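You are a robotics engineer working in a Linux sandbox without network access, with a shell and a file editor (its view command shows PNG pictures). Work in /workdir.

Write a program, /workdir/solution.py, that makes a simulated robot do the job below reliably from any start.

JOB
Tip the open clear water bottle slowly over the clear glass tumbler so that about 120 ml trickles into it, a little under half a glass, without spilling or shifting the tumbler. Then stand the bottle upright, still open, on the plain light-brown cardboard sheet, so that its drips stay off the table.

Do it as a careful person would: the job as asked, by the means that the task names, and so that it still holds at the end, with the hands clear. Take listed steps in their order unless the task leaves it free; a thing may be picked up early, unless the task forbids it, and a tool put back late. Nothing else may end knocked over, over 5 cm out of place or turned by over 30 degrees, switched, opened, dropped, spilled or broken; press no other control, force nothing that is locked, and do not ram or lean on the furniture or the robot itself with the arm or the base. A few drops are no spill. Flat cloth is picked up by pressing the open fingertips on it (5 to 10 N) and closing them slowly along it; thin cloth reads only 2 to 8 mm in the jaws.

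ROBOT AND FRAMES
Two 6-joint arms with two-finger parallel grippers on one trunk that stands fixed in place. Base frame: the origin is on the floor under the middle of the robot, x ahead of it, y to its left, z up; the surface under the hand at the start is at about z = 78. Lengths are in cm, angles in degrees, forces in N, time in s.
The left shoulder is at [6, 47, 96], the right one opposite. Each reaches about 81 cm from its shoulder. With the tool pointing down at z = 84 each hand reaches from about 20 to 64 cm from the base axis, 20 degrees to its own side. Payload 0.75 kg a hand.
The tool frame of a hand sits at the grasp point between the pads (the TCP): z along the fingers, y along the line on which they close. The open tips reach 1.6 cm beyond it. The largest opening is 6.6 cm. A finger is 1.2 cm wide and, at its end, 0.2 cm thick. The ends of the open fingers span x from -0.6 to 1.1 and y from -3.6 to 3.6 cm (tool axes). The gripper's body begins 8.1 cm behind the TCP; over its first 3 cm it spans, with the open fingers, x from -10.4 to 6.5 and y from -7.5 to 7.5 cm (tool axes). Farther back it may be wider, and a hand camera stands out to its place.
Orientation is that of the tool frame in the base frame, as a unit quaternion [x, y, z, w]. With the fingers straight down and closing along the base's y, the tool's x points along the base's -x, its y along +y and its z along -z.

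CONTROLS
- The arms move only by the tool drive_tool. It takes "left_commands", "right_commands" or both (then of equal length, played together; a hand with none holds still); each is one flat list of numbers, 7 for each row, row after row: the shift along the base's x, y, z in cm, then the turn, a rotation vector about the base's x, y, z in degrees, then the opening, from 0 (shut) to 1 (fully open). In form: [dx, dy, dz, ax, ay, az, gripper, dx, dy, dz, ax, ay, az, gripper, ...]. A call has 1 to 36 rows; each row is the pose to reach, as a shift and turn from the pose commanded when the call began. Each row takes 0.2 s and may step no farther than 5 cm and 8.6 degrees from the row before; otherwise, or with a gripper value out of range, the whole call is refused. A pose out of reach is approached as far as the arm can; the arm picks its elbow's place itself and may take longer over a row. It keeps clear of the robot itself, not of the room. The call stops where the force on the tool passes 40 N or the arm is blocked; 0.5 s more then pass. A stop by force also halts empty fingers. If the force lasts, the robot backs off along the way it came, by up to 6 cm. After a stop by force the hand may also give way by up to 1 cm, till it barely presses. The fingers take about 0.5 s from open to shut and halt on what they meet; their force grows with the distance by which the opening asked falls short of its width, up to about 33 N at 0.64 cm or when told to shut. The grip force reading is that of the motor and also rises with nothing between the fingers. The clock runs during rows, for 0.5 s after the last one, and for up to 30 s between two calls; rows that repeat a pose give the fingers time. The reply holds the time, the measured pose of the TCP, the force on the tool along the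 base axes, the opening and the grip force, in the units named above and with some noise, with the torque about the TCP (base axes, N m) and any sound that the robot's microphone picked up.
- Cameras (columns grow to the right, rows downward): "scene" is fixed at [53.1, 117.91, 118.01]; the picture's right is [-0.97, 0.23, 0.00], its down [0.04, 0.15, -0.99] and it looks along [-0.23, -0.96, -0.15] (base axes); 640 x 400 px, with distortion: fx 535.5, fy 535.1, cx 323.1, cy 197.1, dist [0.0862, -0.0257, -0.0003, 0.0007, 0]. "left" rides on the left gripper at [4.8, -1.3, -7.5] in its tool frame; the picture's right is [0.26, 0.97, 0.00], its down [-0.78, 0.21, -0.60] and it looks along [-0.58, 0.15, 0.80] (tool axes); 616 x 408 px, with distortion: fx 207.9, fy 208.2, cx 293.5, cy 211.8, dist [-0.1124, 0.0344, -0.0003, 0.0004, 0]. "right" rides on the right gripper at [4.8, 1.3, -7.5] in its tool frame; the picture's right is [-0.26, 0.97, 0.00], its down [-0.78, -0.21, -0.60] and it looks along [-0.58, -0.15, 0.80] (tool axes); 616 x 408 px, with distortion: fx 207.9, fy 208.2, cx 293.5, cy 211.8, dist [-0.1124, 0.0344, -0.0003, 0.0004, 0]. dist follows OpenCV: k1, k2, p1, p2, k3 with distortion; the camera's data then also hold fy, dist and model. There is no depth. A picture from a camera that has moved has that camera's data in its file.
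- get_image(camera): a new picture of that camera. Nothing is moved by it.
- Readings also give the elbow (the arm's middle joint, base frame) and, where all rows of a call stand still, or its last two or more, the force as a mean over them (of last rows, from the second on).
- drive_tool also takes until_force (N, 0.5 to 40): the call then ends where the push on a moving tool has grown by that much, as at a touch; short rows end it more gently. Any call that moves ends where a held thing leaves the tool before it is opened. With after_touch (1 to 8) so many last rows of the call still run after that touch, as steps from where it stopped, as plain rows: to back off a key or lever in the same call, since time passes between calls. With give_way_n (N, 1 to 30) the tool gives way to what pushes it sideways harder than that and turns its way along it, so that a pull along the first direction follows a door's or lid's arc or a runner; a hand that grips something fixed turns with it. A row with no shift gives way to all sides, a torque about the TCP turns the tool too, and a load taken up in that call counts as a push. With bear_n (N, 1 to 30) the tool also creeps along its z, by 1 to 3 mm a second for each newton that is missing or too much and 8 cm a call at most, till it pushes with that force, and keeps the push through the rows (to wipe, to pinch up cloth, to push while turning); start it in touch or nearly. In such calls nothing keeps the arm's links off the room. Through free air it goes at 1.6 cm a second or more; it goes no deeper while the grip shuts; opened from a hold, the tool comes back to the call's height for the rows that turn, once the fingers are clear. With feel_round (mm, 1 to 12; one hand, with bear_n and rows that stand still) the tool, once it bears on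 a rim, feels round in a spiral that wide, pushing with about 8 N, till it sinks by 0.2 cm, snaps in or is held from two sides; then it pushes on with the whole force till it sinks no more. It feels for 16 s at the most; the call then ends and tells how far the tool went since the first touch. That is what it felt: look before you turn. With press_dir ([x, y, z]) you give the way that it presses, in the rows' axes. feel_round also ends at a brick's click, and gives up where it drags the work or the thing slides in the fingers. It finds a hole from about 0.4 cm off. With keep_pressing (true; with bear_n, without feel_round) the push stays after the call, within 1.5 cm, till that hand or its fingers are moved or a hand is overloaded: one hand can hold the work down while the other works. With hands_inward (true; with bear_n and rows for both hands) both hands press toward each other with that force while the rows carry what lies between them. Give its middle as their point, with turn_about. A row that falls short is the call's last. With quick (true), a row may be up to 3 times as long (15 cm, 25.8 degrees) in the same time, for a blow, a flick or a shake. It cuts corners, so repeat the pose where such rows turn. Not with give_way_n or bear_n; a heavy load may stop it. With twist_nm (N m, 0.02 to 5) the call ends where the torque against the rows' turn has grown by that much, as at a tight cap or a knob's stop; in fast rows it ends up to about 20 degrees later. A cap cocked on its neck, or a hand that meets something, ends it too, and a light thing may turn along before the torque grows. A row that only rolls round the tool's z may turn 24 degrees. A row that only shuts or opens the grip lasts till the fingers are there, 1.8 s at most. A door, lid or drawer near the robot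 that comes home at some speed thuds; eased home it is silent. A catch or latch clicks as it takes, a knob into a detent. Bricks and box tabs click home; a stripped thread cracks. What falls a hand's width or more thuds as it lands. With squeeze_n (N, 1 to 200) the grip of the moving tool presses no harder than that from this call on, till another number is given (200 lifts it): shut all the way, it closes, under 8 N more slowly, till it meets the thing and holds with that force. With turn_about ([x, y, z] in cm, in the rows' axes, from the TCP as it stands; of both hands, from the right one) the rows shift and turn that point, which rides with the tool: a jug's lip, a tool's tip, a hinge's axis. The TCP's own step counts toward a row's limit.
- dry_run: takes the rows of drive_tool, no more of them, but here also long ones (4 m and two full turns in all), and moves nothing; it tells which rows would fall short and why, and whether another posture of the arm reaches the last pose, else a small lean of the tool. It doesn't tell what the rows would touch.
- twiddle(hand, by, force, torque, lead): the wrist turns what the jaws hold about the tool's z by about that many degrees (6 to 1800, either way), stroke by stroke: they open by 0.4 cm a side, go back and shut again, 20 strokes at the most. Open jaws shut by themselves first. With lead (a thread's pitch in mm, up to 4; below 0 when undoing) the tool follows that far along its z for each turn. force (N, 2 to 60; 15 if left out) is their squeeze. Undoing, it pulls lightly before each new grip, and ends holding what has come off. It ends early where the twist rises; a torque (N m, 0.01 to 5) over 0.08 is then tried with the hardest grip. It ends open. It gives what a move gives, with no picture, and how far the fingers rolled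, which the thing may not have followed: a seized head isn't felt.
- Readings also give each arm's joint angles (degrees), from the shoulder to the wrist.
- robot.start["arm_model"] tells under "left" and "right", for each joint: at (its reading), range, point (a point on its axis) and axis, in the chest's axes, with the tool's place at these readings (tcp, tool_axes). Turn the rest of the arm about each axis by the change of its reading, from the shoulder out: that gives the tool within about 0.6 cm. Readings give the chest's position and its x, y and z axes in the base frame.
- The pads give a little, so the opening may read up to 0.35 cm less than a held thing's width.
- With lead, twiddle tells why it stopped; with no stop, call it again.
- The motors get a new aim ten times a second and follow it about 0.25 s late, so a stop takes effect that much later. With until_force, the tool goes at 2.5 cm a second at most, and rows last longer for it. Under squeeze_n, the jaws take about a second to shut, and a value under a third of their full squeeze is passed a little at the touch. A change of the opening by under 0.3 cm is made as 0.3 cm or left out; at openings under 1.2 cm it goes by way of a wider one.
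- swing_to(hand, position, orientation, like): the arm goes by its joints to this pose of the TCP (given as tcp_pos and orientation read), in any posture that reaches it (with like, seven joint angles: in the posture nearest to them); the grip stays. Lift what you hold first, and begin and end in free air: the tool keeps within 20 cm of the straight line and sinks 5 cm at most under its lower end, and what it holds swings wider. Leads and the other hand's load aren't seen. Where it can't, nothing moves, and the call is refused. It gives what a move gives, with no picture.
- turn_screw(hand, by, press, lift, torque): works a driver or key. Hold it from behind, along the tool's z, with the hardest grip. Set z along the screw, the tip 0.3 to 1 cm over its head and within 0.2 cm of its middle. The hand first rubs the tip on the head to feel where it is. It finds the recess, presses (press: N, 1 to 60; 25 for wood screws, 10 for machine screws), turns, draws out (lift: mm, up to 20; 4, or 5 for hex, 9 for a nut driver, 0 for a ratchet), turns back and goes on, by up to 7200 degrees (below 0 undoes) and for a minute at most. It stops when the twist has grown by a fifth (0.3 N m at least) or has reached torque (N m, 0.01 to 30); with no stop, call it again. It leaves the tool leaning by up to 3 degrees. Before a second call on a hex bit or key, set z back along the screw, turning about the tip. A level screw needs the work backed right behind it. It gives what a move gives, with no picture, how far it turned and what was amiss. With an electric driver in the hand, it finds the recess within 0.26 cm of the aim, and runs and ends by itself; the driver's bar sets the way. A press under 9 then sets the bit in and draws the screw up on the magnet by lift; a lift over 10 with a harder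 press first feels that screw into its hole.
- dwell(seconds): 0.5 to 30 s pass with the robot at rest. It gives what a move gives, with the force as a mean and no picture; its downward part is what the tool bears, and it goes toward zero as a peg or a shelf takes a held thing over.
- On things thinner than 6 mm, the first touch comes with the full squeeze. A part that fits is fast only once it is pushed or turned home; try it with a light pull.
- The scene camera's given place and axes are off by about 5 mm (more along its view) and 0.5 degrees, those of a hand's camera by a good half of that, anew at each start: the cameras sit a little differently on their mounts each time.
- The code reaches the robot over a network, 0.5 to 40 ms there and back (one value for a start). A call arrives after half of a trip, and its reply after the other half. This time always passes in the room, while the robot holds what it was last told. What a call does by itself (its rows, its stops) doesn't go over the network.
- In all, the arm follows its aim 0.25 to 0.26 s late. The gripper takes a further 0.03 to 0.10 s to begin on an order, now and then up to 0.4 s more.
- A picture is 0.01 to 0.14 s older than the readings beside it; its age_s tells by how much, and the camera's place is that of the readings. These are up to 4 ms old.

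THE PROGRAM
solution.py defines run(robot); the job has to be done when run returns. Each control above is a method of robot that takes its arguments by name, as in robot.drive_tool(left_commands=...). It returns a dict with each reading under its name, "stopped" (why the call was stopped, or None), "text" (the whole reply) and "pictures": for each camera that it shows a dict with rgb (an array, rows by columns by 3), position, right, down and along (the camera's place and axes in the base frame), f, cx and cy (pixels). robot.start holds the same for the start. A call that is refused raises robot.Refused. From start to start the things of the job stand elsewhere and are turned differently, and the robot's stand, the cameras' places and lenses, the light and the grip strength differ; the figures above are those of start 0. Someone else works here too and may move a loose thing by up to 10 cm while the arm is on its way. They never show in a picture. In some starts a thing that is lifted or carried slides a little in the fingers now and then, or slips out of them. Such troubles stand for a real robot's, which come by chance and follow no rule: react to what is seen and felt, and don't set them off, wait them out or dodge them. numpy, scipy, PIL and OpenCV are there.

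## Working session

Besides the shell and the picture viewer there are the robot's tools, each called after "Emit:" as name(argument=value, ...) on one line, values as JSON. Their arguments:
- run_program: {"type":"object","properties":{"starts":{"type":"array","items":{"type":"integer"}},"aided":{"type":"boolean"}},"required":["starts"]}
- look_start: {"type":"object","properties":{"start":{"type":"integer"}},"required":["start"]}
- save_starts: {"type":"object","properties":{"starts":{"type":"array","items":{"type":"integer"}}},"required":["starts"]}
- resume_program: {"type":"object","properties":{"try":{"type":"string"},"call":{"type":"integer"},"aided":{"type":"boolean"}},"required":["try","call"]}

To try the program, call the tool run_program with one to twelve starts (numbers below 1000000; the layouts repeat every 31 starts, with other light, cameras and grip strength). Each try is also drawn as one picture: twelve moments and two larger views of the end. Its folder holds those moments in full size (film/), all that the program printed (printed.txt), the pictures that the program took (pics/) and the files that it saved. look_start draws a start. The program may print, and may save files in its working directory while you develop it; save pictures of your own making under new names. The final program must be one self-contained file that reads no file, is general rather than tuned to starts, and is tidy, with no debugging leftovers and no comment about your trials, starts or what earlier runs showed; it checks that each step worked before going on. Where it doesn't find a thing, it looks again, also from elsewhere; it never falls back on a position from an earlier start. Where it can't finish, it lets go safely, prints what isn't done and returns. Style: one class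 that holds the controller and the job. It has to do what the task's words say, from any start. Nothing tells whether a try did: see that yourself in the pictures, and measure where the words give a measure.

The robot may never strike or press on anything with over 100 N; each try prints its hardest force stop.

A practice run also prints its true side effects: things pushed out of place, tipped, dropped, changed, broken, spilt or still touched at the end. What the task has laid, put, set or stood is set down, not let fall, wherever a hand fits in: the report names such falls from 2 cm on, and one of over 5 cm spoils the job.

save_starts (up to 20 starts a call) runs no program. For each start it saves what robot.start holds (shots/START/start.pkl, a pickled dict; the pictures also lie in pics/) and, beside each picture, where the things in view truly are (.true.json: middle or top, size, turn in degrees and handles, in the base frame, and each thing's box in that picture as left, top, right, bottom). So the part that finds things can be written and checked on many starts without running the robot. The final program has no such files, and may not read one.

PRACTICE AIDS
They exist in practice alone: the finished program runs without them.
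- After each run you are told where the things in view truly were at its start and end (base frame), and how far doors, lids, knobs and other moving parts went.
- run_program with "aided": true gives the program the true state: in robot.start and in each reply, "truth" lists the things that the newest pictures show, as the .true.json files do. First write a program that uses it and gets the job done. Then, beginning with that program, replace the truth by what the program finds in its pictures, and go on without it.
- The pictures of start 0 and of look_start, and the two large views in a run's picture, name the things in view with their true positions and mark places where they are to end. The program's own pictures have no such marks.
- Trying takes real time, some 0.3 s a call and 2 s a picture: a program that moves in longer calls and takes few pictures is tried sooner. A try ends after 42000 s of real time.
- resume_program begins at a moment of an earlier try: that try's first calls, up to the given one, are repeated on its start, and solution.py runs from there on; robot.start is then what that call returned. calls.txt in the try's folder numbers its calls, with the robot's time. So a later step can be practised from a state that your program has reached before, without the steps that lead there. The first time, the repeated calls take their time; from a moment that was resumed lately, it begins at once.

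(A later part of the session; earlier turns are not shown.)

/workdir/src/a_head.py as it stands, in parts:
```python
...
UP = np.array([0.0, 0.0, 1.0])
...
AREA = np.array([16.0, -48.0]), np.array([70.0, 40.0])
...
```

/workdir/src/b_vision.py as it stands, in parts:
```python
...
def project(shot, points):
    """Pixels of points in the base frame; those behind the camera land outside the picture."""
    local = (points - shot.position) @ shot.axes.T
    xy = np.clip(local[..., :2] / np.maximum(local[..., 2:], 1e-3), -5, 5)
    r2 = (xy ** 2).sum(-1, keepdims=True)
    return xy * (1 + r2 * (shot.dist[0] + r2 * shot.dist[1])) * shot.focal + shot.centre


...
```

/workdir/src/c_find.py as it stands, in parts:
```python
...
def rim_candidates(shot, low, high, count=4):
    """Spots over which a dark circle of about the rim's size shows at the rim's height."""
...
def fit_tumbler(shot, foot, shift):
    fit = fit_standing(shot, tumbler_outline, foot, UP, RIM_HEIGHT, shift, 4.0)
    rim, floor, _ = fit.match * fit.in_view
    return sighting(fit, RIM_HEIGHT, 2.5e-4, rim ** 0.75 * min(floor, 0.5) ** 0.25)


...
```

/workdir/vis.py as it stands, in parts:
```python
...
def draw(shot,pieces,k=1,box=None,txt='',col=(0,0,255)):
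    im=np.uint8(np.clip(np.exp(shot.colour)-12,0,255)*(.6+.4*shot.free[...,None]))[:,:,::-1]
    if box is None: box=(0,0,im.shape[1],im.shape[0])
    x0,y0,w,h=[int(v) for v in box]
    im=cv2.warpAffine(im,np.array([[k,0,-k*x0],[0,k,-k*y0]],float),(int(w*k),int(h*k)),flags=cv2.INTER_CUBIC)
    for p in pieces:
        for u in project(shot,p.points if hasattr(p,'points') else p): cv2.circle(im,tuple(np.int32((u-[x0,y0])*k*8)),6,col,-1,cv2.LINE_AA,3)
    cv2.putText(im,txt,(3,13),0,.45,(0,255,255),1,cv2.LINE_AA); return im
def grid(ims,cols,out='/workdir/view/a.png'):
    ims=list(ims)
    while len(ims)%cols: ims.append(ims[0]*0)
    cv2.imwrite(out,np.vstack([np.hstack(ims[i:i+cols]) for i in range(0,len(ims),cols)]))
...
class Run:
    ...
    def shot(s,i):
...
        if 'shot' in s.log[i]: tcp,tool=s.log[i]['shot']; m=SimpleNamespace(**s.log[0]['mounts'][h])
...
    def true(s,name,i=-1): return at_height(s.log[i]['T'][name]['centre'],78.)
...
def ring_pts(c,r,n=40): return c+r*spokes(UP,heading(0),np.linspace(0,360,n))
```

```bash
cd /workdir && cat src/e_job.py
```

```text
# ---------------------------------------------------------------- the robot and its job

class Pourer:
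    """Drives both arms, keeps an estimate of where things are, and does the job step by step."""

    def __init__(self, robot):
        self.robot, self.reading = robot, robot.start
        self.models = robot.start["arm_model"]
        self.chest = np.array(robot.start["chest position"])
        self.shoulders = {hand: self.chest + self.models[hand]["point"][1] for hand in SIDES}
        self.opening = {hand: 1.0 for hand in SIDES}
        self.mounts = {hand: find_mount(robot.start["pictures"][hand], *self.raw_pose(hand), self.gap(hand))
                       for hand in SIDES}
        self.state = np.zeros(20)
        self.cover = np.diag(np.r_[JOINT_ERRORS, JOINT_ERRORS, np.full(6, 30.0)] ** 2)
        self.sheet_yaw = 0.0
        self.hand = self.watcher = None  # the hand that pours, and the one that looks on
        self.grip = None  # the held bottle's foot and axis in the tool's frame
        self.poured = 0.0

    # ------------------------------------------------------------ readings and the estimate

    def raw_pose(self, hand):
        return (np.array(self.reading[hand + "_tcp_pos"]),
                Rotation.from_quat(self.reading[hand + "_orientation"]).as_matrix())

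    def gap(self, hand):
        return self.reading[hand + "_finger_gap"]

    def joints(self, hand):
        axes, points = joint_lines(self.models[hand], self.reading[hand + "_joint angles"])
        return axes, points + self.chest

    def corrected(self, hand, position, rotation):
        """A pose as the motors give it, set right by the estimated joint offsets."""
        axes, points = self.joints(hand)
        offsets = self.state[SLOTS[hand]]
        return (position + np.radians(offsets) @ np.cross(axes, position - points),
                turn(offsets @ axes) @ rotation)

    def pose(self, hand):
        return self.corrected(hand, *self.raw_pose(hand))

    def place(self, name):
        return at_height(self.state[SLOTS[name]], TABLE)

    def look(self, hand):
        picture = self.robot.get_image(camera=hand)["pictures"][hand]
        mount = self.mounts[hand]
        tool = camera_axes(picture).T @ mount.axes
        pose = self.corrected(hand, picture["position"] - tool @ mount.given, tool)
        shot = make_shot(picture, mount, *pose, self.gap(hand))
        shot.hand, shot.joints, shot.state = hand, self.joints(hand), self.state.copy()
        return shot

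    def sway(self, hand, joints, point):
        """How a point that is reckoned from this hand moves with each entry of the estimate."""
        slopes = np.zeros((3, len(self.state)))
        slopes[:, SLOTS[hand]] = np.radians(np.cross(joints[0], point - joints[1])).T
        return slopes

    def update(self, slopes, wanted):
        """A Kalman step toward slopes @ state = wanted, in units of the noise, unless that is unlikely."""
        surprise = wanted - slopes @ self.state
        spread = np.linalg.inv(slopes @ self.cover @ slopes.T + np.eye(len(wanted)))
        if surprise @ spread @ surprise > 30:
            return False
        gain = self.cover @ slopes.T @ spread
        self.state = self.state + gain @ surprise
        self.cover = self.cover - gain @ slopes @ self.cover
        return True

    def loosen(self, name, amount):
        self.cover[SLOTS[name], SLOTS[name]] += np.diag(np.ones_like(self.state[SLOTS[name]]) * amount ** 2)

    def learn(self, shot, name, fit):
        """Take in one sighting of a thing that stands on the table, also if it has been moved."""
        weights = sight_weights(fit.point - shot.position, fit.depth_noise)
        leaning = np.zeros((2, len(self.state)))
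        leaning[:, SLOTS[shot.hand]] = np.cross(shot.joints[0], fit.axis).T[:2]
        slopes = np.vstack([weights @ self.sway(shot.hand, shot.joints, fit.point), leaning / 2])
        wanted = slopes @ shot.state + np.r_[weights @ ((TABLE + fit.height) * UP - fit.point),
                                             -np.degrees(fit.axis[:2]) / 2]
        slopes[:3, SLOTS[name]] = -weights[:, :2]
        self.loosen(shot.hand, 0.06 * JOINT_ERRORS)
        if not self.update(slopes, wanted):
            cover = self.cover.copy()
            self.loosen(name, 20.0)
            if not self.update(slopes, wanted):
                self.cover = cover
                return False
        if name == "sheet":
            self.sheet_yaw = fit.yaw
        return True

    def spot(self, shot, name, reach=13.0):
        """Look for a thing round its last place and take in where it is now."""
        place = self.place(name)[:2]
        fit = FINDERS[name](shot, place - reach, np.minimum(place + reach, AREA[1]))
        return fit if fit is not None and self.learn(shot, name, fit) else None

    def held_bottle(self):
        position, rotation = self.pose(self.hand)
        return position + rotation @ self.grip.foot, rotation @ self.grip.axis

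    # ------------------------------------------------------------ moving

    def send(self, rows, **options):
        commands = {hand + "_commands": np.c_[steps, np.full(len(steps), self.opening[hand])].ravel().tolist()
                    for hand, steps in rows.items()}
        self.reading = self.robot.drive_tool(**commands, **options)
        return self.reading["stopped"]

    def drive(self, paths, **options):
        """Play a row of poses for each hand, as steps from where that hand is measured to be."""
        now = {hand: self.pose(hand) for hand in paths}
        return self.send({hand: [np.r_[p - now[hand][0], turn_between(now[hand][1], r)] for p, r in path]
                          for hand, path in paths.items()}, **options)

    def way_to(self, hand, goal):
        """How far the hand is from a pose; 2.5 degrees count as a centimetre."""
        position, rotation = self.pose(hand)
        return max(np.linalg.norm(goal[0] - position), np.linalg.norm(turn_between(rotation, goal[1])) / 2.5)

    def move(self, goals, step=3.0, leg=12, within=1.0):
        """Go straight to a pose for each hand, by `step` a row and `leg` rows a call."""
        stops = tries = 0
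        rest = max(self.way_to(*item) for item in goals.items())
        while rest > within and tries < 4:
            rows = int(np.ceil(rest / step))
            shares = np.r_[np.arange(1, rows + 1) / rows, 1][:leg + 1 if rows <= leg else leg]
            stops += bool(self.drive({hand: between(self.pose(hand), goal, shares)
                                      for hand, goal in goals.items()}))
            if stops > 2:
                raise Failure("an arm was stopped: " + self.reading["stopped"])
            before, rest = rest, max(self.way_to(*item) for item in goals.items())
            tries += rows <= leg or rest > before - step
        return rest <= within

    def rise(self, hand):
        position, rotation = self.pose(hand)
        if position[2] < HIGH - 3:
            self.move({hand: (at_height(position, HIGH), rotation)}, within=2.5)

    def swing(self, hand, position, rotation):
        """Change between the postures with the wrist bent down and up, high over the table."""
        angles = arm_joints(self.shoulders[hand], position, rotation)[0]
        like = np.insert(angles, 2, 0.0) * [-SIDES[hand], 1, 1, 1, -SIDES[hand], 1, -SIDES[hand]]
        self.reading = self.robot.swing_to(hand=hand, position=position.tolist(), like=like.tolist(),
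                                           orientation=Rotation.from_matrix(rotation).as_quat().tolist())

    def bent_up(self, hand):
        angles = self.reading[hand + "_joint angles"]
        return angles[5] * np.cos(np.radians(angles[4])) < 0

    def go_over(self, hand, position, rotation, bend=1):
        """Bring the empty hand to this pose's place, high over the table."""
        self.rise(hand)
        position = at_height(position, max(position[2], HIGH))
        if self.bent_up(hand) != (bend < 0):
            here = self.pose(hand)[0]
            outward = azimuth(position - self.shoulders[hand])
            spot = at_height(self.shoulders[hand] + 42 * heading(outward), HIGH)
            self.swing(hand, spot, tool_frame(outward, 60 if bend > 0 else 0))
        self.move({hand: (position, rotation)}, within=2.0)

    def roll(self, angle, rows):
        """Tip the bottle on by this angle, or back, with the wrist alone."""
        axis = self.raw_pose(self.hand)[1][:, 2] * SIDES[self.hand]
        return self.send({self.hand: [np.r_[0, 0, 0, share * angle * axis]
                                      for share in np.arange(1, rows + 1) / rows]})

    def set_fingers(self, opening):
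        self.opening[self.hand] = opening
        self.send({self.hand: np.zeros((4, 6))}, squeeze_n=SQUEEZE)

    @staticmethod
    def side_pose(hand, x, y, z, yaw, pitch):
        return np.array([x, y * SIDES[hand], z], float), tool_frame(yaw * SIDES[hand], pitch)

    # ------------------------------------------------------------ finding the things

    def survey(self, names):
        """Look over the table with both hands, from more places if need be, till all is found."""
        for hand in SIDES:
            self.rise(hand)
            if self.bent_up(hand):
                self.go_over(hand, *self.side_pose(hand, *PARKED))
        seen = {name: [] for name in names}
        for poses in SURVEYS:
            for pose in poses:
                self.move({hand: self.side_pose(hand, *pose) for hand in SIDES}, within=2.0)
                for shot in [self.look(hand) for hand in SIDES]:
                    for name in names:
                        fit = FINDERS[name](shot, *AREA)
                        seen[name] += [(shot, fit)] if fit is not None else []
            agreed = {name: agreeing(seen[name]) for name in names}
            if all(len(group) > 1 for group in agreed.values()):
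                break
        for name, group in agreed.items():
            self.loosen(name, 20.0)
            if not any([self.learn(shot, name, fit) for shot, fit in group]):
                raise Failure(f"the {name} was not found")

    def choose_hand(self):
        """Give the bottle to the arm that can best take it, pour and set it down."""
        def cost(hand):
            shoulder, tumbler = self.shoulders[hand], self.place("tumbler")
            return (side_approach(shoulder, self.place("bottle"), tumbler, STAND_OFF)[0]
                    + 2 * plan_pour(shoulder, usual_grip(), -SIDES[hand], tumbler)[0]
                    + plan_place(shoulder, self.place("sheet"), self.sheet_yaw, tumbler)[0])

        self.hand, self.watcher = sorted(SIDES, key=cost)

    def watch(self, points, target, distance, elevation, toward=None, lowest=0.0):
        """Put the watching hand where it has these points in view."""
        hand = self.watcher
        pose = plan_look(self.shoulders[hand], self.mounts[hand], points, target, distance, elevation,
                         toward, lowest)
        self.go_over(hand, *pose)
        self.move({hand: pose}, within=0.6)

    # ------------------------------------------------------------ taking the bottle

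    def reach_for_bottle(self):
        """Come down behind the bottle. Gives the approach's direction, or None if things have moved."""
        hand, bottle, tumbler = self.hand, self.place("bottle"), self.place("tumbler")
        _, yaw = side_approach(self.shoulders[hand], bottle, tumbler, STAND_OFF)
        position, rotation = bottle + GRIP_HEIGHT * UP - STAND_OFF * heading(yaw), tool_frame(yaw, GRIP_PITCH)
        self.go_over(self.watcher, *self.side_pose(self.watcher, *PARKED))
        self.go_over(hand, position, tool_frame(yaw, 0), -1)
        for height in (104.0, 96.0, position[2] + 1):
            shot = self.look(self.watcher)
            for name in ("bottle", "tumbler"):
                self.spot(shot, name)
            if max(apart(bottle, self.place("bottle")), apart(tumbler, self.place("tumbler"))) > 2.5:
                return None
            self.move({hand: (at_height(position, height), rotation)}, step=2.0, leg=5, within=1.2)
        return yaw

    def close_in(self, yaw):
        """Steer the open fingers round the bottle by the hand's own camera."""
        hand = self.hand
        stages = [STAND_OFF, 9.0, 5.5, 3.2, 1.2, -GRIP_DEPTH]
        planned = self.place("bottle")
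        for attempt in range(16):
            shot = self.look(hand)
            fit = fit_bottle(shot, foot if attempt else planned, axis if attempt else UP,
                             *((0.5, 1.5) if attempt else (1.5, 4.0)))
            if fit.label < 0.3 or apart(fit.foot, planned) > 4:
                return False
            foot, axis = fit.foot, fit.axis
            middle = foot + GRIP_HEIGHT * axis
            rotation = turn(np.degrees(np.cross(UP, axis))) @ tool_frame(yaw, GRIP_PITCH)
            way = unit(np.cross(rotation[:, 1], axis))
            offset = middle - shot.tcp
            ahead, aside, above = offset @ way, offset @ rotation[:, 1], offset @ axis
            lined_up = abs(aside) < max(0.25, 0.1 * ahead) and abs(above) < max(0.6, 0.2 * ahead)
            if lined_up and ahead < 0.45 - GRIP_DEPTH:
                self.grip = SimpleNamespace(foot=(foot - shot.tcp) @ shot.tool, axis=axis @ shot.tool)
                return True
            back = next((s for s in stages if s < ahead - 1.0), stages[-1]) if lined_up else max(ahead, stages[-1])
            goal = middle - back * way, rotation
            rows = int(np.ceil(self.way_to(hand, goal)))
            if self.drive({hand: between(self.pose(hand), goal, np.r_[np.arange(1, rows + 1) / rows, 1])}):
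                return False
        return False

    def back_off(self, distance):
        """Draw the open hand straight back and a little up, then rise."""
        start, rotation = self.pose(self.hand)
        way = 0.3 * UP - unit(at_height(rotation[:, 2], 0))
        for done in [d for d in (1.0, 2.0, 3.5) if d < distance] + [distance]:
            self.move({self.hand: (start + done * way, rotation)}, step=1.0, leg=4, within=0.5 if done < 4 else 1.5)
        self.rise(self.hand)

    def measure_grip(self):
        """See how the bottle lies in the fingers. False if it is not there."""
        if self.gap(self.hand) < 4.5:
            return False
        shot = self.look(self.hand)
        foot, axis = shot.tcp + shot.tool @ self.grip.foot, shot.tool @ self.grip.axis
        fits = [fit_bottle(shot, foot, axis, shift, angle, self.gap(self.hand) / 2 + 0.05)
                for shift, angle in ((0.3, 1.5), (1.0, 5.0))]
        fit = max(fits, key=lambda fit: fit.label)
        if fit.label > 0.25:
            self.grip = SimpleNamespace(foot=(fit.foot - shot.tcp) @ shot.tool, axis=fit.axis @ shot.tool)
        return fit.label > 0.25

    def upright(self, yaw):
        """Tool axes that point along yaw and hold the bottle upright."""
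        rotation = tool_frame(yaw, GRIP_PITCH)
        return turn(np.degrees(np.cross(rotation @ self.grip.axis, UP))) @ rotation

    def holding_at(self, foot, yaw):
        rotation = self.upright(yaw)
        return foot - rotation @ self.grip.foot, rotation

    def take_bottle(self):
        for _ in range(4):
            self.choose_hand()
            yaw = self.reach_for_bottle()
            if yaw is not None and self.close_in(yaw):
                self.set_fingers(0.0)
                if self.measure_grip():
                    foot = self.held_bottle()[0]
                    self.move({self.hand: self.holding_at(foot + CARRY_HEIGHT * UP, yaw)}, step=1.0, leg=3)
                    if self.measure_grip():
                        return
                self.set_fingers(1.0)
            self.grip = None
            if yaw is not None:
                ahead = (self.place("bottle") - self.pose(self.hand)[0]) @ heading(yaw)
                self.back_off(max(9.0 - ahead, 1.0))
            self.survey(["bottle", "tumbler"])
        raise Failure("the bottle could not be picked up")

    def carry(self, goal):
        hand = self.hand
        for pose in plan_carry(self.shoulders[hand], self.pose(hand), goal, self.grip, self.place("tumbler")):
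            self.move({hand: pose}, step=1.5, leg=4)

    # ------------------------------------------------------------ pouring

    def tipped(self):
        return tilt(self.held_bottle()[1])

    def sight_ring(self, shot):
        """Set the two arms' estimates right against each other by the ring at the bottle's neck."""
        foot, axis = self.held_bottle()
        expected = foot + RING_HEIGHT * axis
        centre, match = fit_ring(shot, expected, axis)
        if match < 0.15:
            return False
        weights = sight_weights(centre - shot.position, 1.2e-3)
        slopes = weights @ (self.sway(shot.hand, shot.joints, centre)
                            - self.sway(self.hand, self.joints(self.hand), expected))
        self.loosen(self.hand, 0.25 * JOINT_ERRORS)
        return self.update(slopes, slopes @ self.state + weights @ (expected - centre))

    def get_ready(self):
        """Bring the mouth over the tumbler, tipped to just short of pouring. Gives the tumbler as seen."""
        hand, sense = self.hand, -SIDES[self.hand]
        tumbler = self.place("tumbler")
        _, rotation = plan_pour(self.shoulders[hand], self.grip, sense, tumbler)
        upright = self.upright(azimuth(rotation[:, 2]))

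        def position():
            return pour_position(upright, self.grip, sense, self.place("tumbler") + RIM_HEIGHT * UP)

        carried = at_height(position(), TABLE + CARRY_HEIGHT - (upright @ self.grip.foot)[2])
        self.carry((carried, upright))
        pouring = azimuth(rolled(upright, self.grip, sense, POUR_TILT) @ self.grip.axis)
        circle = spokes(UP, heading(0), np.arange(0, 360, 45))
        points = tumbler + np.vstack([3.5 * circle, 4 * circle + RIM_HEIGHT * UP, 2.5 * circle + 17 * UP])
        self.watch(points, tumbler + RIM_HEIGHT * UP, 20.0, 26.0, (pouring + 360) % 360 - 180)
        shot = self.look(self.watcher)
        seen = self.spot(shot, "tumbler")
        if seen is None:
            raise Failure("the tumbler is not in view")
        seen.dry_wall = wall_greyness(shot, seen)
        self.move({hand: (carried, rolled(upright, self.grip, sense, READY_TILT - 15))}, step=1.2, leg=6)
        for _ in range(3):
            self.move({hand: (position(), rolled(upright, self.grip, sense, READY_TILT))}, step=0.8, leg=6, within=0.4)
            self.sight_ring(self.look(self.watcher))
        return seen

    def measure_water(self, seen):
        shot = self.look(self.watcher)
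        return shot, water_level(wall_greyness(shot, seen), seen.dry_wall)

    def pour(self):
        seen = self.get_ready()
        history = []
        while self.tipped() < MAX_TILT:
            shot, (level, edge) = self.measure_water(seen)
            volume = max(volume_at(level), 0) if edge > 0.12 else 0.0
            history.append((self.reading["time_s"], volume))
            (t0, v0), (t1, v1) = history[max(len(history) - 4, 0)], history[-1]
            rate = (v1 - v0) / max(t1 - t0, 0.5)
            self.trace(level, edge, volume, rate, shot)
            if volume + 1.2 * rate >= AMOUNT:
                break
            self.roll(1.2 if volume < 5 else np.clip(0.5 + 0.15 * (6 - rate), 0, 1.0), 2)
        self.roll(-14, 3)
        self.roll(READY_TILT - self.tipped(), 6)
        shot, (level, edge) = self.measure_water(seen)
        self.poured = volume_at(level)
        self.trace(level, edge, self.poured, 0, shot)
        position, rotation = self.pose(self.hand)
        upright = self.upright(azimuth(rotation[:, 2]))
        carried = at_height(position, TABLE + CARRY_HEIGHT - (upright @ self.grip.foot)[2])
        self.move({self.hand: (carried, rolled(upright, self.grip, -SIDES[self.hand], READY_TILT - 15))}, step=1.0, leg=3)
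        self.move({self.hand: (carried, upright)}, step=1.5, leg=6)

    def trace(self, *values):
        pass

    # ------------------------------------------------------------ setting the bottle down

    def lower(self, foot, yaw):
        """Lower the bottle till the table stops it."""
        self.move({self.hand: self.holding_at(foot + 2.0 * UP, yaw)}, step=0.8, leg=3, within=0.5)
        stalls = 0
        for _ in range(20):
            height = self.held_bottle()[0][2]
            stopped = self.drive({self.hand: [self.holding_at(at_height(foot, height - s), yaw) for s in (0.25, 0.5)]})
            sunk = height - self.held_bottle()[0][2]
            stalls = stalls + 1 if sunk < 0.12 and height < TABLE + 1.5 else 0
            if stalls == 3 or stopped:
                return True
        return False

    def stand_bottle(self):
        hand, sheet = self.hand, self.place("sheet")
        circle = spokes(UP, heading(0), np.arange(0, 360, 45))
        self.watch(sheet + 12 * circle, sheet, 22.0, 55.0, lowest=HIGH)
        self.spot(self.look(self.watcher), "sheet")
        self.measure_grip()
        _, foot, yaw = plan_place(self.shoulders[hand], self.place("sheet"), self.sheet_yaw, self.place("tumbler"))
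        self.carry(self.holding_at(foot + CARRY_HEIGHT * UP, yaw))
        self.spot(self.look(self.watcher), "sheet")
        self.measure_grip()
        self.lower(foot, yaw)
        self.set_fingers(1.0)
        self.grip = None
        self.back_off(8.0)
        self.look(self.watcher)

    def do_job(self):
        self.survey(["bottle", "tumbler", "sheet"])
        self.take_bottle()
        self.pour()
        self.stand_bottle()


def run(robot):
    Pourer(robot).do_job()
```

```bash
cd /workdir && cat devlib.py dev1.py vis.py mont.py; ls runs; ls runs/007_start8 runs/007_start8/pics; cat runs/007_start8/say.txt
```

```text
# ======== dev harness
import pickle as _pickle, traceback as _tb, time as _time
np.set_printoptions(precision=2, suppress=True, linewidth=200)
class Proxy:
    def __init__(s, robot):
        s._r = robot; s.start = robot.start; s.Refused = robot.Refused; s.log = []; s.truth = {}; s.marks = []
        s._note('start', {}, robot.start)
    def _note(s, name, kw, rep):
        t = rep.get('truth')
        if t:
            for th in (t['things'] if isinstance(t, dict) else t): s.truth[th['name']] = th
        d = {k: v for k, v in rep.items() if k not in ('pictures', 'text', 'truth')}
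        d['call'] = name; d['kw'] = kw; d['cams'] = list(rep.get('pictures') or {})
        if t: d['truth'] = {th['name']: th for th in (t['things'] if isinstance(t, dict) else t) if th['name'] in ('water bottle', 'tumbler', 'packing board', 'kitchen scale')}
        import sys
        f = sys._getframe(2); names = []
        while f and len(names) < 6: names.append(f.f_code.co_name); f = f.f_back
        d['where'] = names
        if 'sound' in rep.get('text', '') or 'heard' in rep.get('text', ''): d['text'] = rep['text']
        s.log.append(d)
    def __getattr__(s, name):
        f = getattr(s._r, name)
        def call(**kw):
            try: rep = f(**kw)
            except s.Refused as e:
                s.log.append(dict(call=name, kw=kw, refused=str(e), cams=[], where=[])); raise
            s._note(name, kw, rep); return rep
        return call
    def true(s, name): return at_height(s.truth[name]['centre'], 78.0)
    def save(s): _pickle.dump(s.log, open('log.pkl', 'wb'))
def dev_run(robot, job):
    p = Proxy(robot)
    try: job(p)
    except Exception: print(_tb.format_exc()[-1500:])
    finally: p.save()
def true_err(r,P):
    return ' '.join(f"{n[0]}{(P.place(n)-r.true(m))[:2]}" for n,m in [('bottle','water bottle'),('tumbler','tumbler'),('sheet','packing board')] if m in r.truth)
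class Dev(Pourer):
    def __init__(s,r):
        Pourer.__init__(s,r); r.log[0]['mounts']={h:dict(axes=m.axes,given=m.given,position=m.position) for h,m in s.mounts.items()}
        for n in 'survey choose_hand reach_for_bottle close_in measure_grip take_bottle carry get_ready sight_ring pour lower stand_bottle back_off watch set_fingers'.split(): s.wrap(n)
    def say(s,*a):
        t=' '.join(str(x) for x in a); s.robot.log[-1].setdefault('say',[]).append(t); open('say.txt','a').write(f"[{len(s.robot.log)-1} {s.reading['time_s']}] {t}\n")
    def wrap(s,n):
        f=getattr(s,n)
        def g(*a,**k):
            v=f(*a,**k); r=s.robot; b=r.truth.get('water bottle',{})
            o=f"{n} -> {v if not isinstance(v,SimpleNamespace) else ''} {s.hand}"
            if n in('survey','watch','reach_for_bottle','sight_ring'): o+=' '+true_err(r,s)
            if s.grip is not None and s.hand:
                ft,ax=s.held_bottle(); u=usual_grip()
                o+=f" gap {s.gap(s.hand)} grip {s.grip.foot+9.5*s.grip.axis} {np.degrees(np.cross(u.axis,s.grip.axis))} mid {ft+10.65*ax} tilt {tilt(ax):.1f}"
            if n in('measure_grip','sight_ring','close_in','stand_bottle'): o+=f" TRUE {b.get('centre')} {b.get('tilt')}"
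            s.say(o); return v
        setattr(s,n,g)
    def look(s,h):
        sh=Pourer.look(s,h); d=s.robot.log[-1]; d['shot']=(sh.tcp,sh.tool); d['state']=s.state.copy(); d['grip']=None if s.grip is None else (s.grip.foot,s.grip.axis); d['hand']=s.hand
        d['held']=None if s.grip is None else s.held_bottle(); return sh
    def send(s,rows,**k):
        v=Pourer.send(s,rows,**k); s.robot.log[-1]['pose']={h:s.pose(h) for h in SIDES}
        if v: s.say('STOP',v[:110])
        return v
    def trace(s,level,edge,volume,rate,shot):
        ft,ax=s.held_bottle(); b=s.robot.truth.get('water bottle',{}); c,m=fit_ring(shot,ft+RING_HEIGHT*ax,ax)
        s.say(f"tilt {tilt(ax):.1f} ({b.get('tilt')}) level {level:.2f} edge {edge:.2f} vol {volume:.0f} rate {rate:.1f} lip {lip_of(ft,ax)-s.place('tumbler')-9.2*UP} ring {c-ft-RING_HEIGHT*ax} {m:.2f}")
def job(r):
    P=Dev(r)
    try: P.do_job()
    finally: print(P.hand,'poured',round(P.poured),'calls',len(r.log),'stops',sum(bool(d.get('stopped')) for d in r.log))
def run(robot): dev_run(robot,job)
import glob,pickle,json
for f in sorted(glob.glob('/workdir/src/[abcd]_*.py')): exec(compile(open(f).read(),f,'exec'))
np.set_printoptions(precision=2,suppress=True,linewidth=200)
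def mount_of(start,h):
    p=start['pictures'][h]; R=Rotation.from_quat(start[h+'_orientation']).as_matrix()
    return SimpleNamespace(axes=np.array([p['right'],p['down'],p['along']])@R,position=R.T@(p['position']-np.array(start[h+'_tcp_pos'])),shift=np.zeros(3))
def draw(shot,pieces,k=1,box=None,txt='',col=(0,0,255)):
    im=np.uint8(np.clip(np.exp(shot.colour)-12,0,255)*(.6+.4*shot.free[...,None]))[:,:,::-1]
    if box is None: box=(0,0,im.shape[1],im.shape[0])
    x0,y0,w,h=[int(v) for v in box]
    im=cv2.warpAffine(im,np.array([[k,0,-k*x0],[0,k,-k*y0]],float),(int(w*k),int(h*k)),flags=cv2.INTER_CUBIC)
    for p in pieces:
        for u in project(shot,p.points if hasattr(p,'points') else p): cv2.circle(im,tuple(np.int32((u-[x0,y0])*k*8)),6,col,-1,cv2.LINE_AA,3)
    cv2.putText(im,txt,(3,13),0,.45,(0,255,255),1,cv2.LINE_AA); return im
def grid(ims,cols,out='/workdir/view/a.png'):
    ims=list(ims)
    while len(ims)%cols: ims.append(ims[0]*0)
    cv2.imwrite(out,np.vstack([np.hstack(ims[i:i+cols]) for i in range(0,len(ims),cols)]))
import os
class Run:
    def __init__(s,name):
        s.dir=name if '/' in name else '/workdir/runs/'+name; s.name=os.path.basename(s.dir); s.start=int(s.name.split('start')[1])
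        s.log=pickle.load(open(s.dir+'/log.pkl','rb')); s.mounts={}
        s.pics=[]; last=s.log[0]; truth={}
        for i,d in enumerate(s.log):
            if 'left_tcp_pos' in d: last=d
            truth={**truth,**d.get('truth',{})}; d['T']=truth; d['last']=last
            if d['call']=='get_image': s.pics.append((i,d['kw']['camera']))
    def picture(s,i,h):
        fs=sorted((f[:-4] for f in glob.glob(s.dir+'/pics/*.png') if not os.path.basename(f).startswith('000')),key=lambda f:int(os.path.basename(f).split('_')[0]))
        f=fs[len(fs)-len(s.pics)+s.pics.index((i,h))]; assert f.endswith(h),(f,h)
        p=json.load(open(f+'.json')); p['rgb']=cv2.imread(f+'.png')[:,:,::-1]
        for k in ('position','right','down','along'): p[k]=np.array(p[k])
        return p
    def mount(s,h):
        if h not in s.mounts:
            i=[i for i,c in s.pics if c==h][0]; d=dict(s.log[i]['last']); d['pictures']={h:s.picture(i,h)}
            s.mounts[h]=find_mount(d['pictures'][h],np.array(d[h+'_tcp_pos']),Rotation.from_quat(d[h+'_orientation']).as_matrix(),d[h+'_finger_gap'])
        return s.mounts[h]
    def shot(s,i):
        h=s.log[i]['kw']['camera']; p=s.picture(i,h); m=s.mount(h); tool=camera_axes(p).T@m.axes; tcp=p['position']-tool@m.given
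        if 'shot' in s.log[i]: tcp,tool=s.log[i]['shot']; m=SimpleNamespace(**s.log[0]['mounts'][h])
        sh=make_shot(p,m,tcp,tool,s.log[i]['last'][h+'_finger_gap']); sh.hand=h; sh.T=s.log[i]['T']; sh.i=i; return sh
    def true(s,name,i=-1): return at_height(s.log[i]['T'][name]['centre'],78.)
def runs(pat): return [Run(d) for d in sorted(glob.glob('/workdir/runs/'+pat),key=lambda d:(d.split('_start')[0],int(d.split('start')[1]))) if os.path.exists(d+'/log.pkl')]
def ring_pts(c,r,n=40): return c+r*spokes(UP,heading(0),np.linspace(0,360,n))
import cv2,numpy as np,sys
def mont(files,out,cols,w):
    ims=[]
    for f in files:
        im=cv2.imread(f); im=cv2.resize(im,(w,int(w*0.64)),interpolation=cv2.INTER_AREA)
        cv2.putText(im,f.replace('shots/','').replace('pics/','')[-30:],(3,14),0,0.45,(0,0,255),1); ims.append(im)
    while len(ims)%cols: ims.append(ims[0]*0)
    cv2.imwrite(out,np.vstack([np.hstack(ims[i:i+cols]) for i in range(0,len(ims),cols)]))
if __name__=='__main__':
    mont(sys.argv[4:],sys.argv[1],int(sys.argv[2]),int(sys.argv[3]))
003_start1
004_start1
005_start1
006_start0
006_start11
006_start12
006_start13
006_start16
006_start17
006_start2
006_start20
006_start23
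006_start3
006_start5
006_start8
007_start14
007_start8
runs/007_start8:
calls.txt
film
film.png
log.pkl
pics
printed.txt
say.txt
solution.py

runs/007_start8/pics:
000_left.json
000_left.png
000_right.json
000_right.png
000_scene.json
000_scene.png
004_left.json
004_left.png
005_right.json
005_right.png
008_left.json
008_left.png
009_right.json
009_right.png
014_right.json
014_right.png
016_right.json
016_right.png
019_right.json
019_right.png
021_left.json
021_left.png
023_left.json
023_left.png
026_left.json
026_left.png
028_left.json
028_left.png
030_left.json
030_left.png
032_left.json
032_left.png
035_left.json
035_left.png
039_left.json
039_left.png
058_right.json
058_right.png
[8 7.3] survey -> None None b[-0.38  0.58] t[-0.76  0.47] s[0.2  0.36]
[8 7.3] choose_hand -> None left
[17 21.0] reach_for_bottle -> -51.318127446056124 left b[-0.38  0.58] t[-0.76  0.47] s[0.2  0.36]
[28 28.8] close_in -> True left gap 6.61 grip [ 0.1   0.08 -0.71] [-0.12  0.11  0.57] mid [49.84  8.83 88.49] tilt 0.9 TRUE [49.5, 8.5, 88.6] 0
[29 30.6] set_fingers -> None left gap 5.38 grip [ 0.1   0.08 -0.71] [-0.12  0.11  0.57] mid [49.88  8.82 88.51] tilt 0.8
[30 30.6] measure_grip -> True left gap 5.38 grip [ 0.09  0.14 -0.65] [-0.18 -0.04  0.85] mid [49.96  8.82 88.51] tilt 0.3 TRUE [49.5, 8.5, 88.7] 0
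[34 34.3] measure_grip -> True left gap 5.35 grip [ 0.1   0.18 -0.7 ] [-0.26 -1.88  1.21] mid [49.87  8.81 93.17] tilt 0.9 TRUE [49.4, 8.4, 93.3] 2
[34 34.3] take_bottle -> None left gap 5.35 grip [ 0.1   0.18 -0.7 ] [-0.26 -1.88  1.21] mid [49.87  8.81 93.17] tilt 0.9
[43 46.5] carry -> None left gap 5.35 grip [ 0.1   0.18 -0.7 ] [-0.26 -1.88  1.21] mid [65.17 32.83 94.1 ] tilt 0.0
[48 55.1] watch -> None left b[-15.88 -23.22] t[-0.76  0.47] s[0.2  0.36] gap 5.35 grip [ 0.1   0.18 -0.7 ] [-0.26 -1.88  1.21] mid [65.3  32.9  94.11] tilt 0.0
```

```bash
cd /workdir && cat runs/007_start8/printed.txt | tail -20; python3 -c "
from vis import *
r=Run('007_start8')
i=r.pics[-1][0]; sh=r.shot(i); t=r.true('tumbler')
print(t, sh.position, sh.tcp, sh.tool[:,2])
grid([draw(sh,[ring_pts(t+9.2*UP,3.85),ring_pts(t,3.37)],k=2)],1)
for sp in rim_candidates(sh,t[:2]-13,np.minimum(t[:2]+13,AREA[1])):
    f=fit_tumbler(sh,sp,1.5); print(sp,f.foot,f.quality,f.match,f.in_view)
f=fit_tumbler(sh,t,1.5); print(f.foot,f.quality,f.match,f.in_view)
print(r.log[-1]['last']['right_joint angles'],r.log[-1]['last']['left_joint angles'])
"
```

```text
Traceback (most recent call last):
  File "solution.py", line 1187, in dev_run
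    try: job(p)
         ~~~^^^
  File "solution.py", line 1222, in job
    try: P.do_job()
         ~~~~~~~~^^
  File "solution.py", line 1147, in do_job
    self.pour()
    ~~~~~~~~~^^
  File "solution.py", line 1201, in g
    v=f(*a,**k); r=s.robot; b=r.truth.get('water bottle',{})
  File "solution.py", line 1087, in pour
    seen = self.get_ready()
  File "solution.py", line 1201, in g
    v=f(*a,**k); r=s.robot; b=r.truth.get('water bottle',{})
  File "solution.py", line 1074, in get_ready
    raise Failure("the tumbler is not in view")
<run_path>.Failure: the tumbler is not in view

[58.3 22.5 78. ] [ 41.51   1.27 100.24] [47.67  7.78 99.82] [ 0.48  0.65 -0.59]
[70.2 18.4 78. ] [72.21 19.25 77.84] 0.2732280183242437 [0.33 0.16 0.12] [1. 1. 1.]
[58.8 25.8 78. ] [57.42 23.39 78.09] 0.283682278460131 [0.23 0.56 0.57] [1. 1. 1.]
[49.8 24.6 78. ] [49.28 25.99 79.54] 0.15677130207215165 [0.17 0.11 0.07] [1.  1.  0.5]
[53.2 29.4 78. ] [54.42 29.4  78.2 ] 0.20493811695865008 [0.19 0.27 0.12] [1. 1. 1.]
[57.3  23.23 78.23] 0.2888586895731347 [0.24 0.56 0.57] [1. 1. 1.]
[52.3, 37.8, 0.0, 60.7, 0.6, 27.6, -1.6] [8.8, 32.0, 0.0, 101.3, -30.1, -32.8, 24.2]
```

View /workdir/view/a.png

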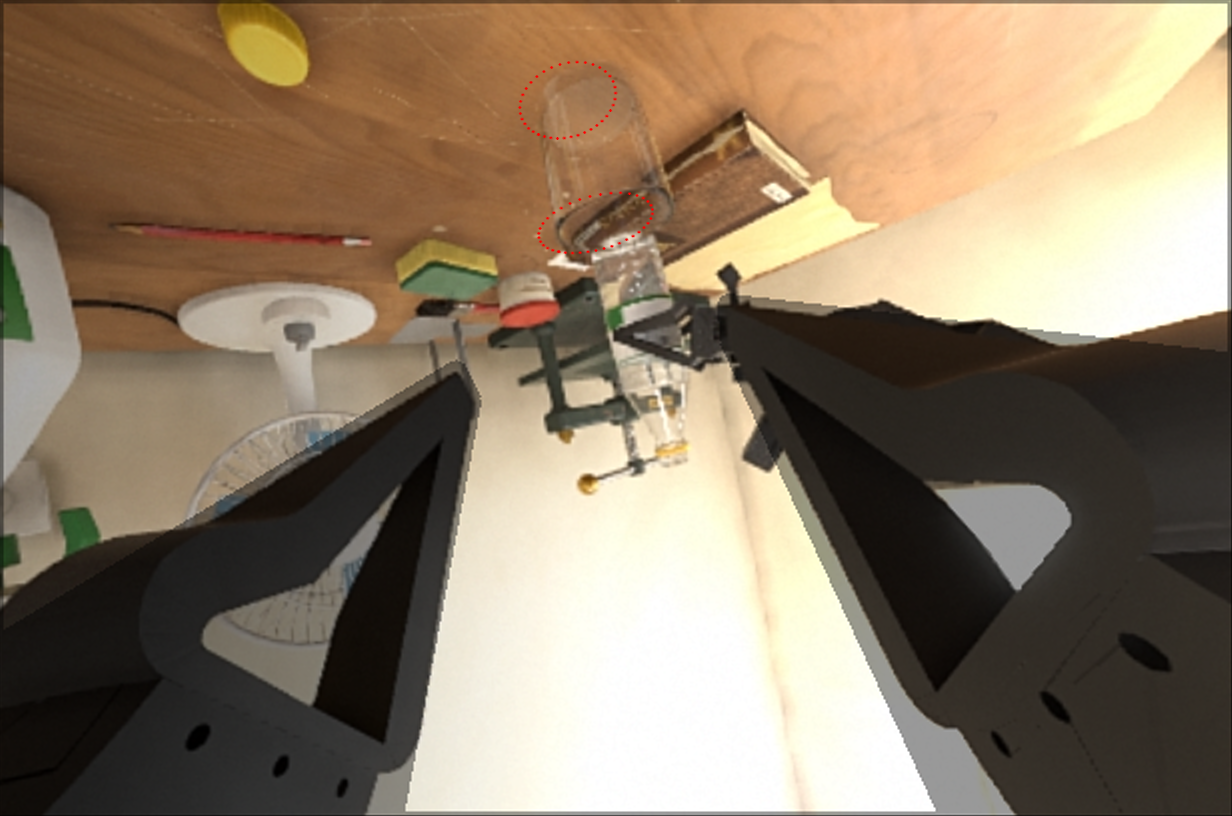

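```bash
cd /workdir && cat runs/007_start14/say.txt | cut -c1-200 | sed -n 9,70p; python3 -c "
from vis import *
r=Run('007_start14')
ids=[i for i,c in r.pics if r.log[i].get('where') and 'measure_water' in r.log[i]['where']]
print(ids)
sh=r.shot(ids[0]); t=r.true('tumbler'); c=project(sh,t+8*UP); print(sh.position-t)
sel=[ids[k] for k in (0,-14,-12,-11,-10,-9,-7,-5,-3,-1)]
grid([draw(r.shot(i),[],k=3,box=(c[0]-50,c[1]-65,100,140),txt=str(i)) for i in sel],5)
"
```

```text
[47 47.0] carry -> None right gap 5.2 grip [ 0.21 -0.25 -0.75] [ 0.11 -4.28 -0.53] mid [45.38  9.41 94.61] tilt 0.6
[50 52.3] watch -> None right b[ 4.29 -6.11] t[-0.21  0.43] s[0.6  0.49] gap 5.2 grip [ 0.21 -0.25 -0.75] [ 0.11 -4.28 -0.53] mid [45.39  9.5  94.65] tilt 0.6
[57 60.3] sight_ring -> True right b[ 4.27 -5.96] t[-0.49  0.73] s[0.4  0.73] gap 5.22 grip [ 0.21 -0.25 -0.75] [ 0.11 -4.28 -0.53] mid [44.35  9.92 90.25] tilt 57.9 TRUE [45.7, 8.8, 89.7] 56
[58 60.3] sight_ring -> True right b[ 4.26 -5.98] t[-0.5   0.71] s[0.39 0.71] gap 5.22 grip [ 0.21 -0.25 -0.75] [ 0.11 -4.28 -0.53] mid [44.41  9.89 90.26] tilt 57.8 TRUE [45.7, 8.8, 89.7] 56
[59 60.3] sight_ring -> True right b[ 4.26 -5.98] t[-0.5   0.71] s[0.38 0.71] gap 5.22 grip [ 0.21 -0.25 -0.75] [ 0.11 -4.28 -0.53] mid [44.46  9.86 90.25] tilt 57.8 TRUE [45.7, 8.8, 89.7] 56
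[59 60.3] get_ready ->  right gap 5.22 grip [ 0.21 -0.25 -0.75] [ 0.11 -4.28 -0.53] mid [44.46  9.86 90.25] tilt 57.8
[60 60.3] tilt 57.8 (56) level 4.60 edge 0.07 vol 0 rate 0.0 lip [2.27 0.54 7.71] ring [ 0.14  0.01 -0.02] 0.31
[62 61.3] tilt 59.0 (58) level 4.55 edge 0.07 vol 0 rate 0.0 lip [1.98 0.46 7.38] ring [ 0.78 -0.07 -0.1 ] 0.31
[64 62.3] tilt 60.1 (59) level 4.55 edge 0.07 vol 0 rate 0.0 lip [1.9  0.48 7.17] ring [ 0.35 -0.02  0.01] 0.27
[66 63.2] tilt 61.1 (60) level 4.60 edge 0.07 vol 0 rate 0.0 lip [1.79 0.44 6.95] ring [ 0.56 -0.07 -0.  ] 0.28
[68 64.2] tilt 62.2 (61) level 4.55 edge 0.07 vol 0 rate 0.0 lip [1.64 0.42 6.69] ring [ 0.73 -0.12 -0.08] 0.32
[70 65.1] tilt 63.3 (62) level 4.60 edge 0.06 vol 0 rate 0.0 lip [1.48 0.4  6.41] ring [ 0.61 -0.13  0.06] 0.31
[72 66.1] tilt 64.0 (63) level 4.55 edge 0.08 vol 0 rate 0.0 lip [1.43 0.38 6.27] ring [ 0.49 -0.08  0.08] 0.30
[74 67.3] tilt 65.3 (64) level 2.05 edge 0.07 vol 0 rate 0.0 lip [1.29 0.31 5.97] ring [0.3  0.03 0.16] 0.26
[76 68.2] tilt 66.7 (65) level 4.60 edge 0.07 vol 0 rate 0.0 lip [1.26 0.34 5.71] ring [ 0.43 -0.04  0.19] 0.31
[78 69.2] tilt 67.6 (66) level 4.55 edge 0.07 vol 0 rate 0.0 lip [1.13 0.32 5.5 ] ring [ 0.07 -0.03  0.18] 0.31
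[80 70.1] tilt 68.6 (67) level 4.60 edge 0.08 vol 0 rate 0.0 lip [1.09 0.28 5.3 ] ring [ 0.46 -0.04  0.14] 0.36
[82 71.1] tilt 69.6 (68) level 9.05 edge 0.08 vol 0 rate 0.0 lip [0.96 0.23 5.07] ring [ 0.54 -0.04  0.14] 0.35
[84 72.0] tilt 71.0 (70) level 2.05 edge 0.06 vol 0 rate 0.0 lip [0.84 0.15 4.79] ring [ 1.51 -0.24 -0.13] 0.39
[86 73.0] tilt 72.2 (71) level 4.60 edge 0.08 vol 0 rate 0.0 lip [0.75 0.13 4.53] ring [ 1.53 -0.32 -0.2 ] 0.42
[88 74.0] tilt 73.2 (72) level 4.60 edge 0.08 vol 0 rate 0.0 lip [0.69 0.06 4.26] ring [ 1.09 -0.19 -0.11] 0.40
[90 75.0] tilt 74.2 (73) level 4.55 edge 0.08 vol 0 rate 0.0 lip [0.65 0.   4.11] ring [ 1.43 -0.26 -0.14] 0.39
[92 75.9] tilt 75.1 (74) level 4.55 edge 0.08 vol 0 rate 0.0 lip [ 0.54 -0.07  3.87] ring [ 1.51 -0.26 -0.18] 0.44
[94 76.9] tilt 76.3 (75) level 4.60 edge 0.07 vol 0 rate 0.0 lip [ 0.61 -0.05  3.71] ring [ 1.3  -0.26 -0.15] 0.45
[96 78.0] tilt 77.9 (76) level 2.05 edge 0.08 vol 0 rate 0.0 lip [ 0.52 -0.17  3.37] ring [ 1.55 -0.26 -0.22] 0.44
[98 79.0] tilt 78.8 (77) level 4.60 edge 0.09 vol 0 rate 0.0 lip [ 0.41 -0.23  3.11] ring [ 0.85 -0.15 -0.1 ] 0.35
[100 80.0] tilt 79.7 (78) level 1.90 edge 0.12 vol 0 rate 0.0 lip [ 0.38 -0.29  2.89] ring [ 0.98 -0.15 -0.05] 0.39
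[102 81.0] tilt 80.9 (79) level 2.15 edge 0.16 vol 34 rate 11.2 lip [ 0.42 -0.36  2.68] ring [ 0.85 -0.11 -0.06] 0.36
[104 82.0] tilt 80.9 (79) level 2.45 edge 0.16 vol 45 rate 14.8 lip [ 0.43 -0.37  2.68] ring [ 0.76 -0.1  -0.11] 0.29
[106 82.9] tilt 80.9 (79) level 2.35 edge 0.21 vol 41 rate 14.1 lip [ 0.43 -0.37  2.67] ring [ 0.78 -0.11 -0.09] 0.35
[108 83.8] tilt 80.9 (79) level 2.35 edge 0.15 vol 41 rate 2.6 lip [ 0.43 -0.37  2.66] ring [ 0.72 -0.09 -0.03] 0.35
[110 84.8] tilt 81.9 (80) level 2.65 edge 0.18 vol 52 rate 2.6 lip [ 0.37 -0.41  2.38] ring [ 0.63 -0.14 -0.03] 0.35
[112 85.8] tilt 82.8 (81) level 3.00 edge 0.20 vol 65 rate 8.2 lip [ 0.3  -0.43  2.3 ] ring [ 0.75 -0.17 -0.04] 0.36
[114 86.7] tilt 83.3 (82) level 3.15 edge 0.20 vol 70 rate 10.1 lip [ 0.39 -0.49  2.22] ring [ 0.08 -0.    0.11] 0.33
[116 87.7] tilt 83.3 (82) level 3.55 edge 0.23 vol 85 rate 11.4 lip [ 0.39 -0.5   2.19] ring [ 0.38 -0.07  0.02] 0.35
[118 88.6] tilt 83.3 (82) level 3.70 edge 0.21 vol 91 rate 9.3 lip [ 0.4  -0.51  2.17] ring [ 0.49 -0.09  0.01] 0.33
[120 89.6] tilt 83.3 (82) level 3.75 edge 0.23 vol 92 rate 7.7 lip [ 0.38 -0.51  2.16] ring [ 0.43 -0.05  0.06] 0.29
[122 90.5] tilt 83.3 (82) level 3.80 edge 0.24 vol 94 rate 3.3 lip [ 0.38 -0.52  2.15] ring [ 0.65 -0.12 -0.03] 0.36
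[124 91.5] tilt 84.1 (83) level 3.95 edge 0.18 vol 100 rate 3.2 lip [ 0.26 -0.62  1.88] ring [ 0.43 -0.07  0.07] 0.31
[126 92.4] tilt 84.4 (83) level 4.10 edge 0.14 vol 106 rate 4.7 lip [ 0.27 -0.62  1.82] ring [ 0.09 -0.02  0.1 ] 0.32
[128 93.4] tilt 85.6 (84) level 4.30 edge 0.16 vol 113 rate 6.5 lip [ 0.4  -0.66  1.64] ring [ 0.15 -0.    0.16] 0.28
[131 96.3] tilt 58.6 (57) level 4.55 edge 0.18 vol 123 rate 0.0 lip [2.01 0.53 6.75] ring [ 0.3  -0.01 -0.01] 0.30
[137 104.5] pour -> None right gap 5.19 grip [ 0.21 -0.25 -0.75] [ 0.11 -4.28 -0.53] mid [44.84  9.52 94.3 ] tilt 0.0
[141 110.5] watch -> None right b[ 4.26 -5.78] t[-0.5   0.71] s[0.38 0.71] gap 5.19 grip [ 0.21 -0.25 -0.75] [ 0.11 -4.28 -0.53] mid [44.88  9.49 94.54] tilt 0.3
[143 110.5] measure_grip -> True right gap 5.19 grip [ 0.65 -0.21 -0.96] [-0.18 -6.82  0.84] mid [44.77  9.16 94.16] tilt 3.1 TRUE [45.7, 8.6, 93.9] 1
[148 117.2] carry -> None right gap 5.19 grip [ 0.65 -0.21 -0.96] [-0.18 -6.82  0.84] mid [ 34.65 -13.11  94.34] tilt 0.0
[150 117.2] measure_grip -> True right gap 5.19 grip [ 0.63 -0.23 -0.96] [-0.19 -7.33  0.88] mid [ 34.69 -13.12  94.36] tilt 0.0 TRUE [35.5, -13.7, 94.2] 2
[159 126.2] lower -> True right gap 5.2 grip [ 0.63 -0.23 -0.96] [-0.19 -7.33  0.88] mid [ 35.02 -12.82  89.09] tilt 0.0
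[160 127.7] set_fingers -> None right gap 6.6 grip [ 0.63 -0.23 -0.96] [-0.19 -7.33  0.88] mid [ 34.77 -12.95  88.14] tilt 0.0
[167 136.7] back_off -> None right
[168 136.7] stand_bottle -> None right TRUE [35.5, -14.0, 88.9] 0
[60, 62, 64, 66, 68, 70, 72, 74, 76, 78, 80, 82, 84, 86, 88, 90, 92, 94, 96, 98, 100, 102, 104, 106, 108, 110, 112, 114, 116, 118, 120, 122, 124, 126, 128, 131]
[-19.91   4.6   19.05]
```

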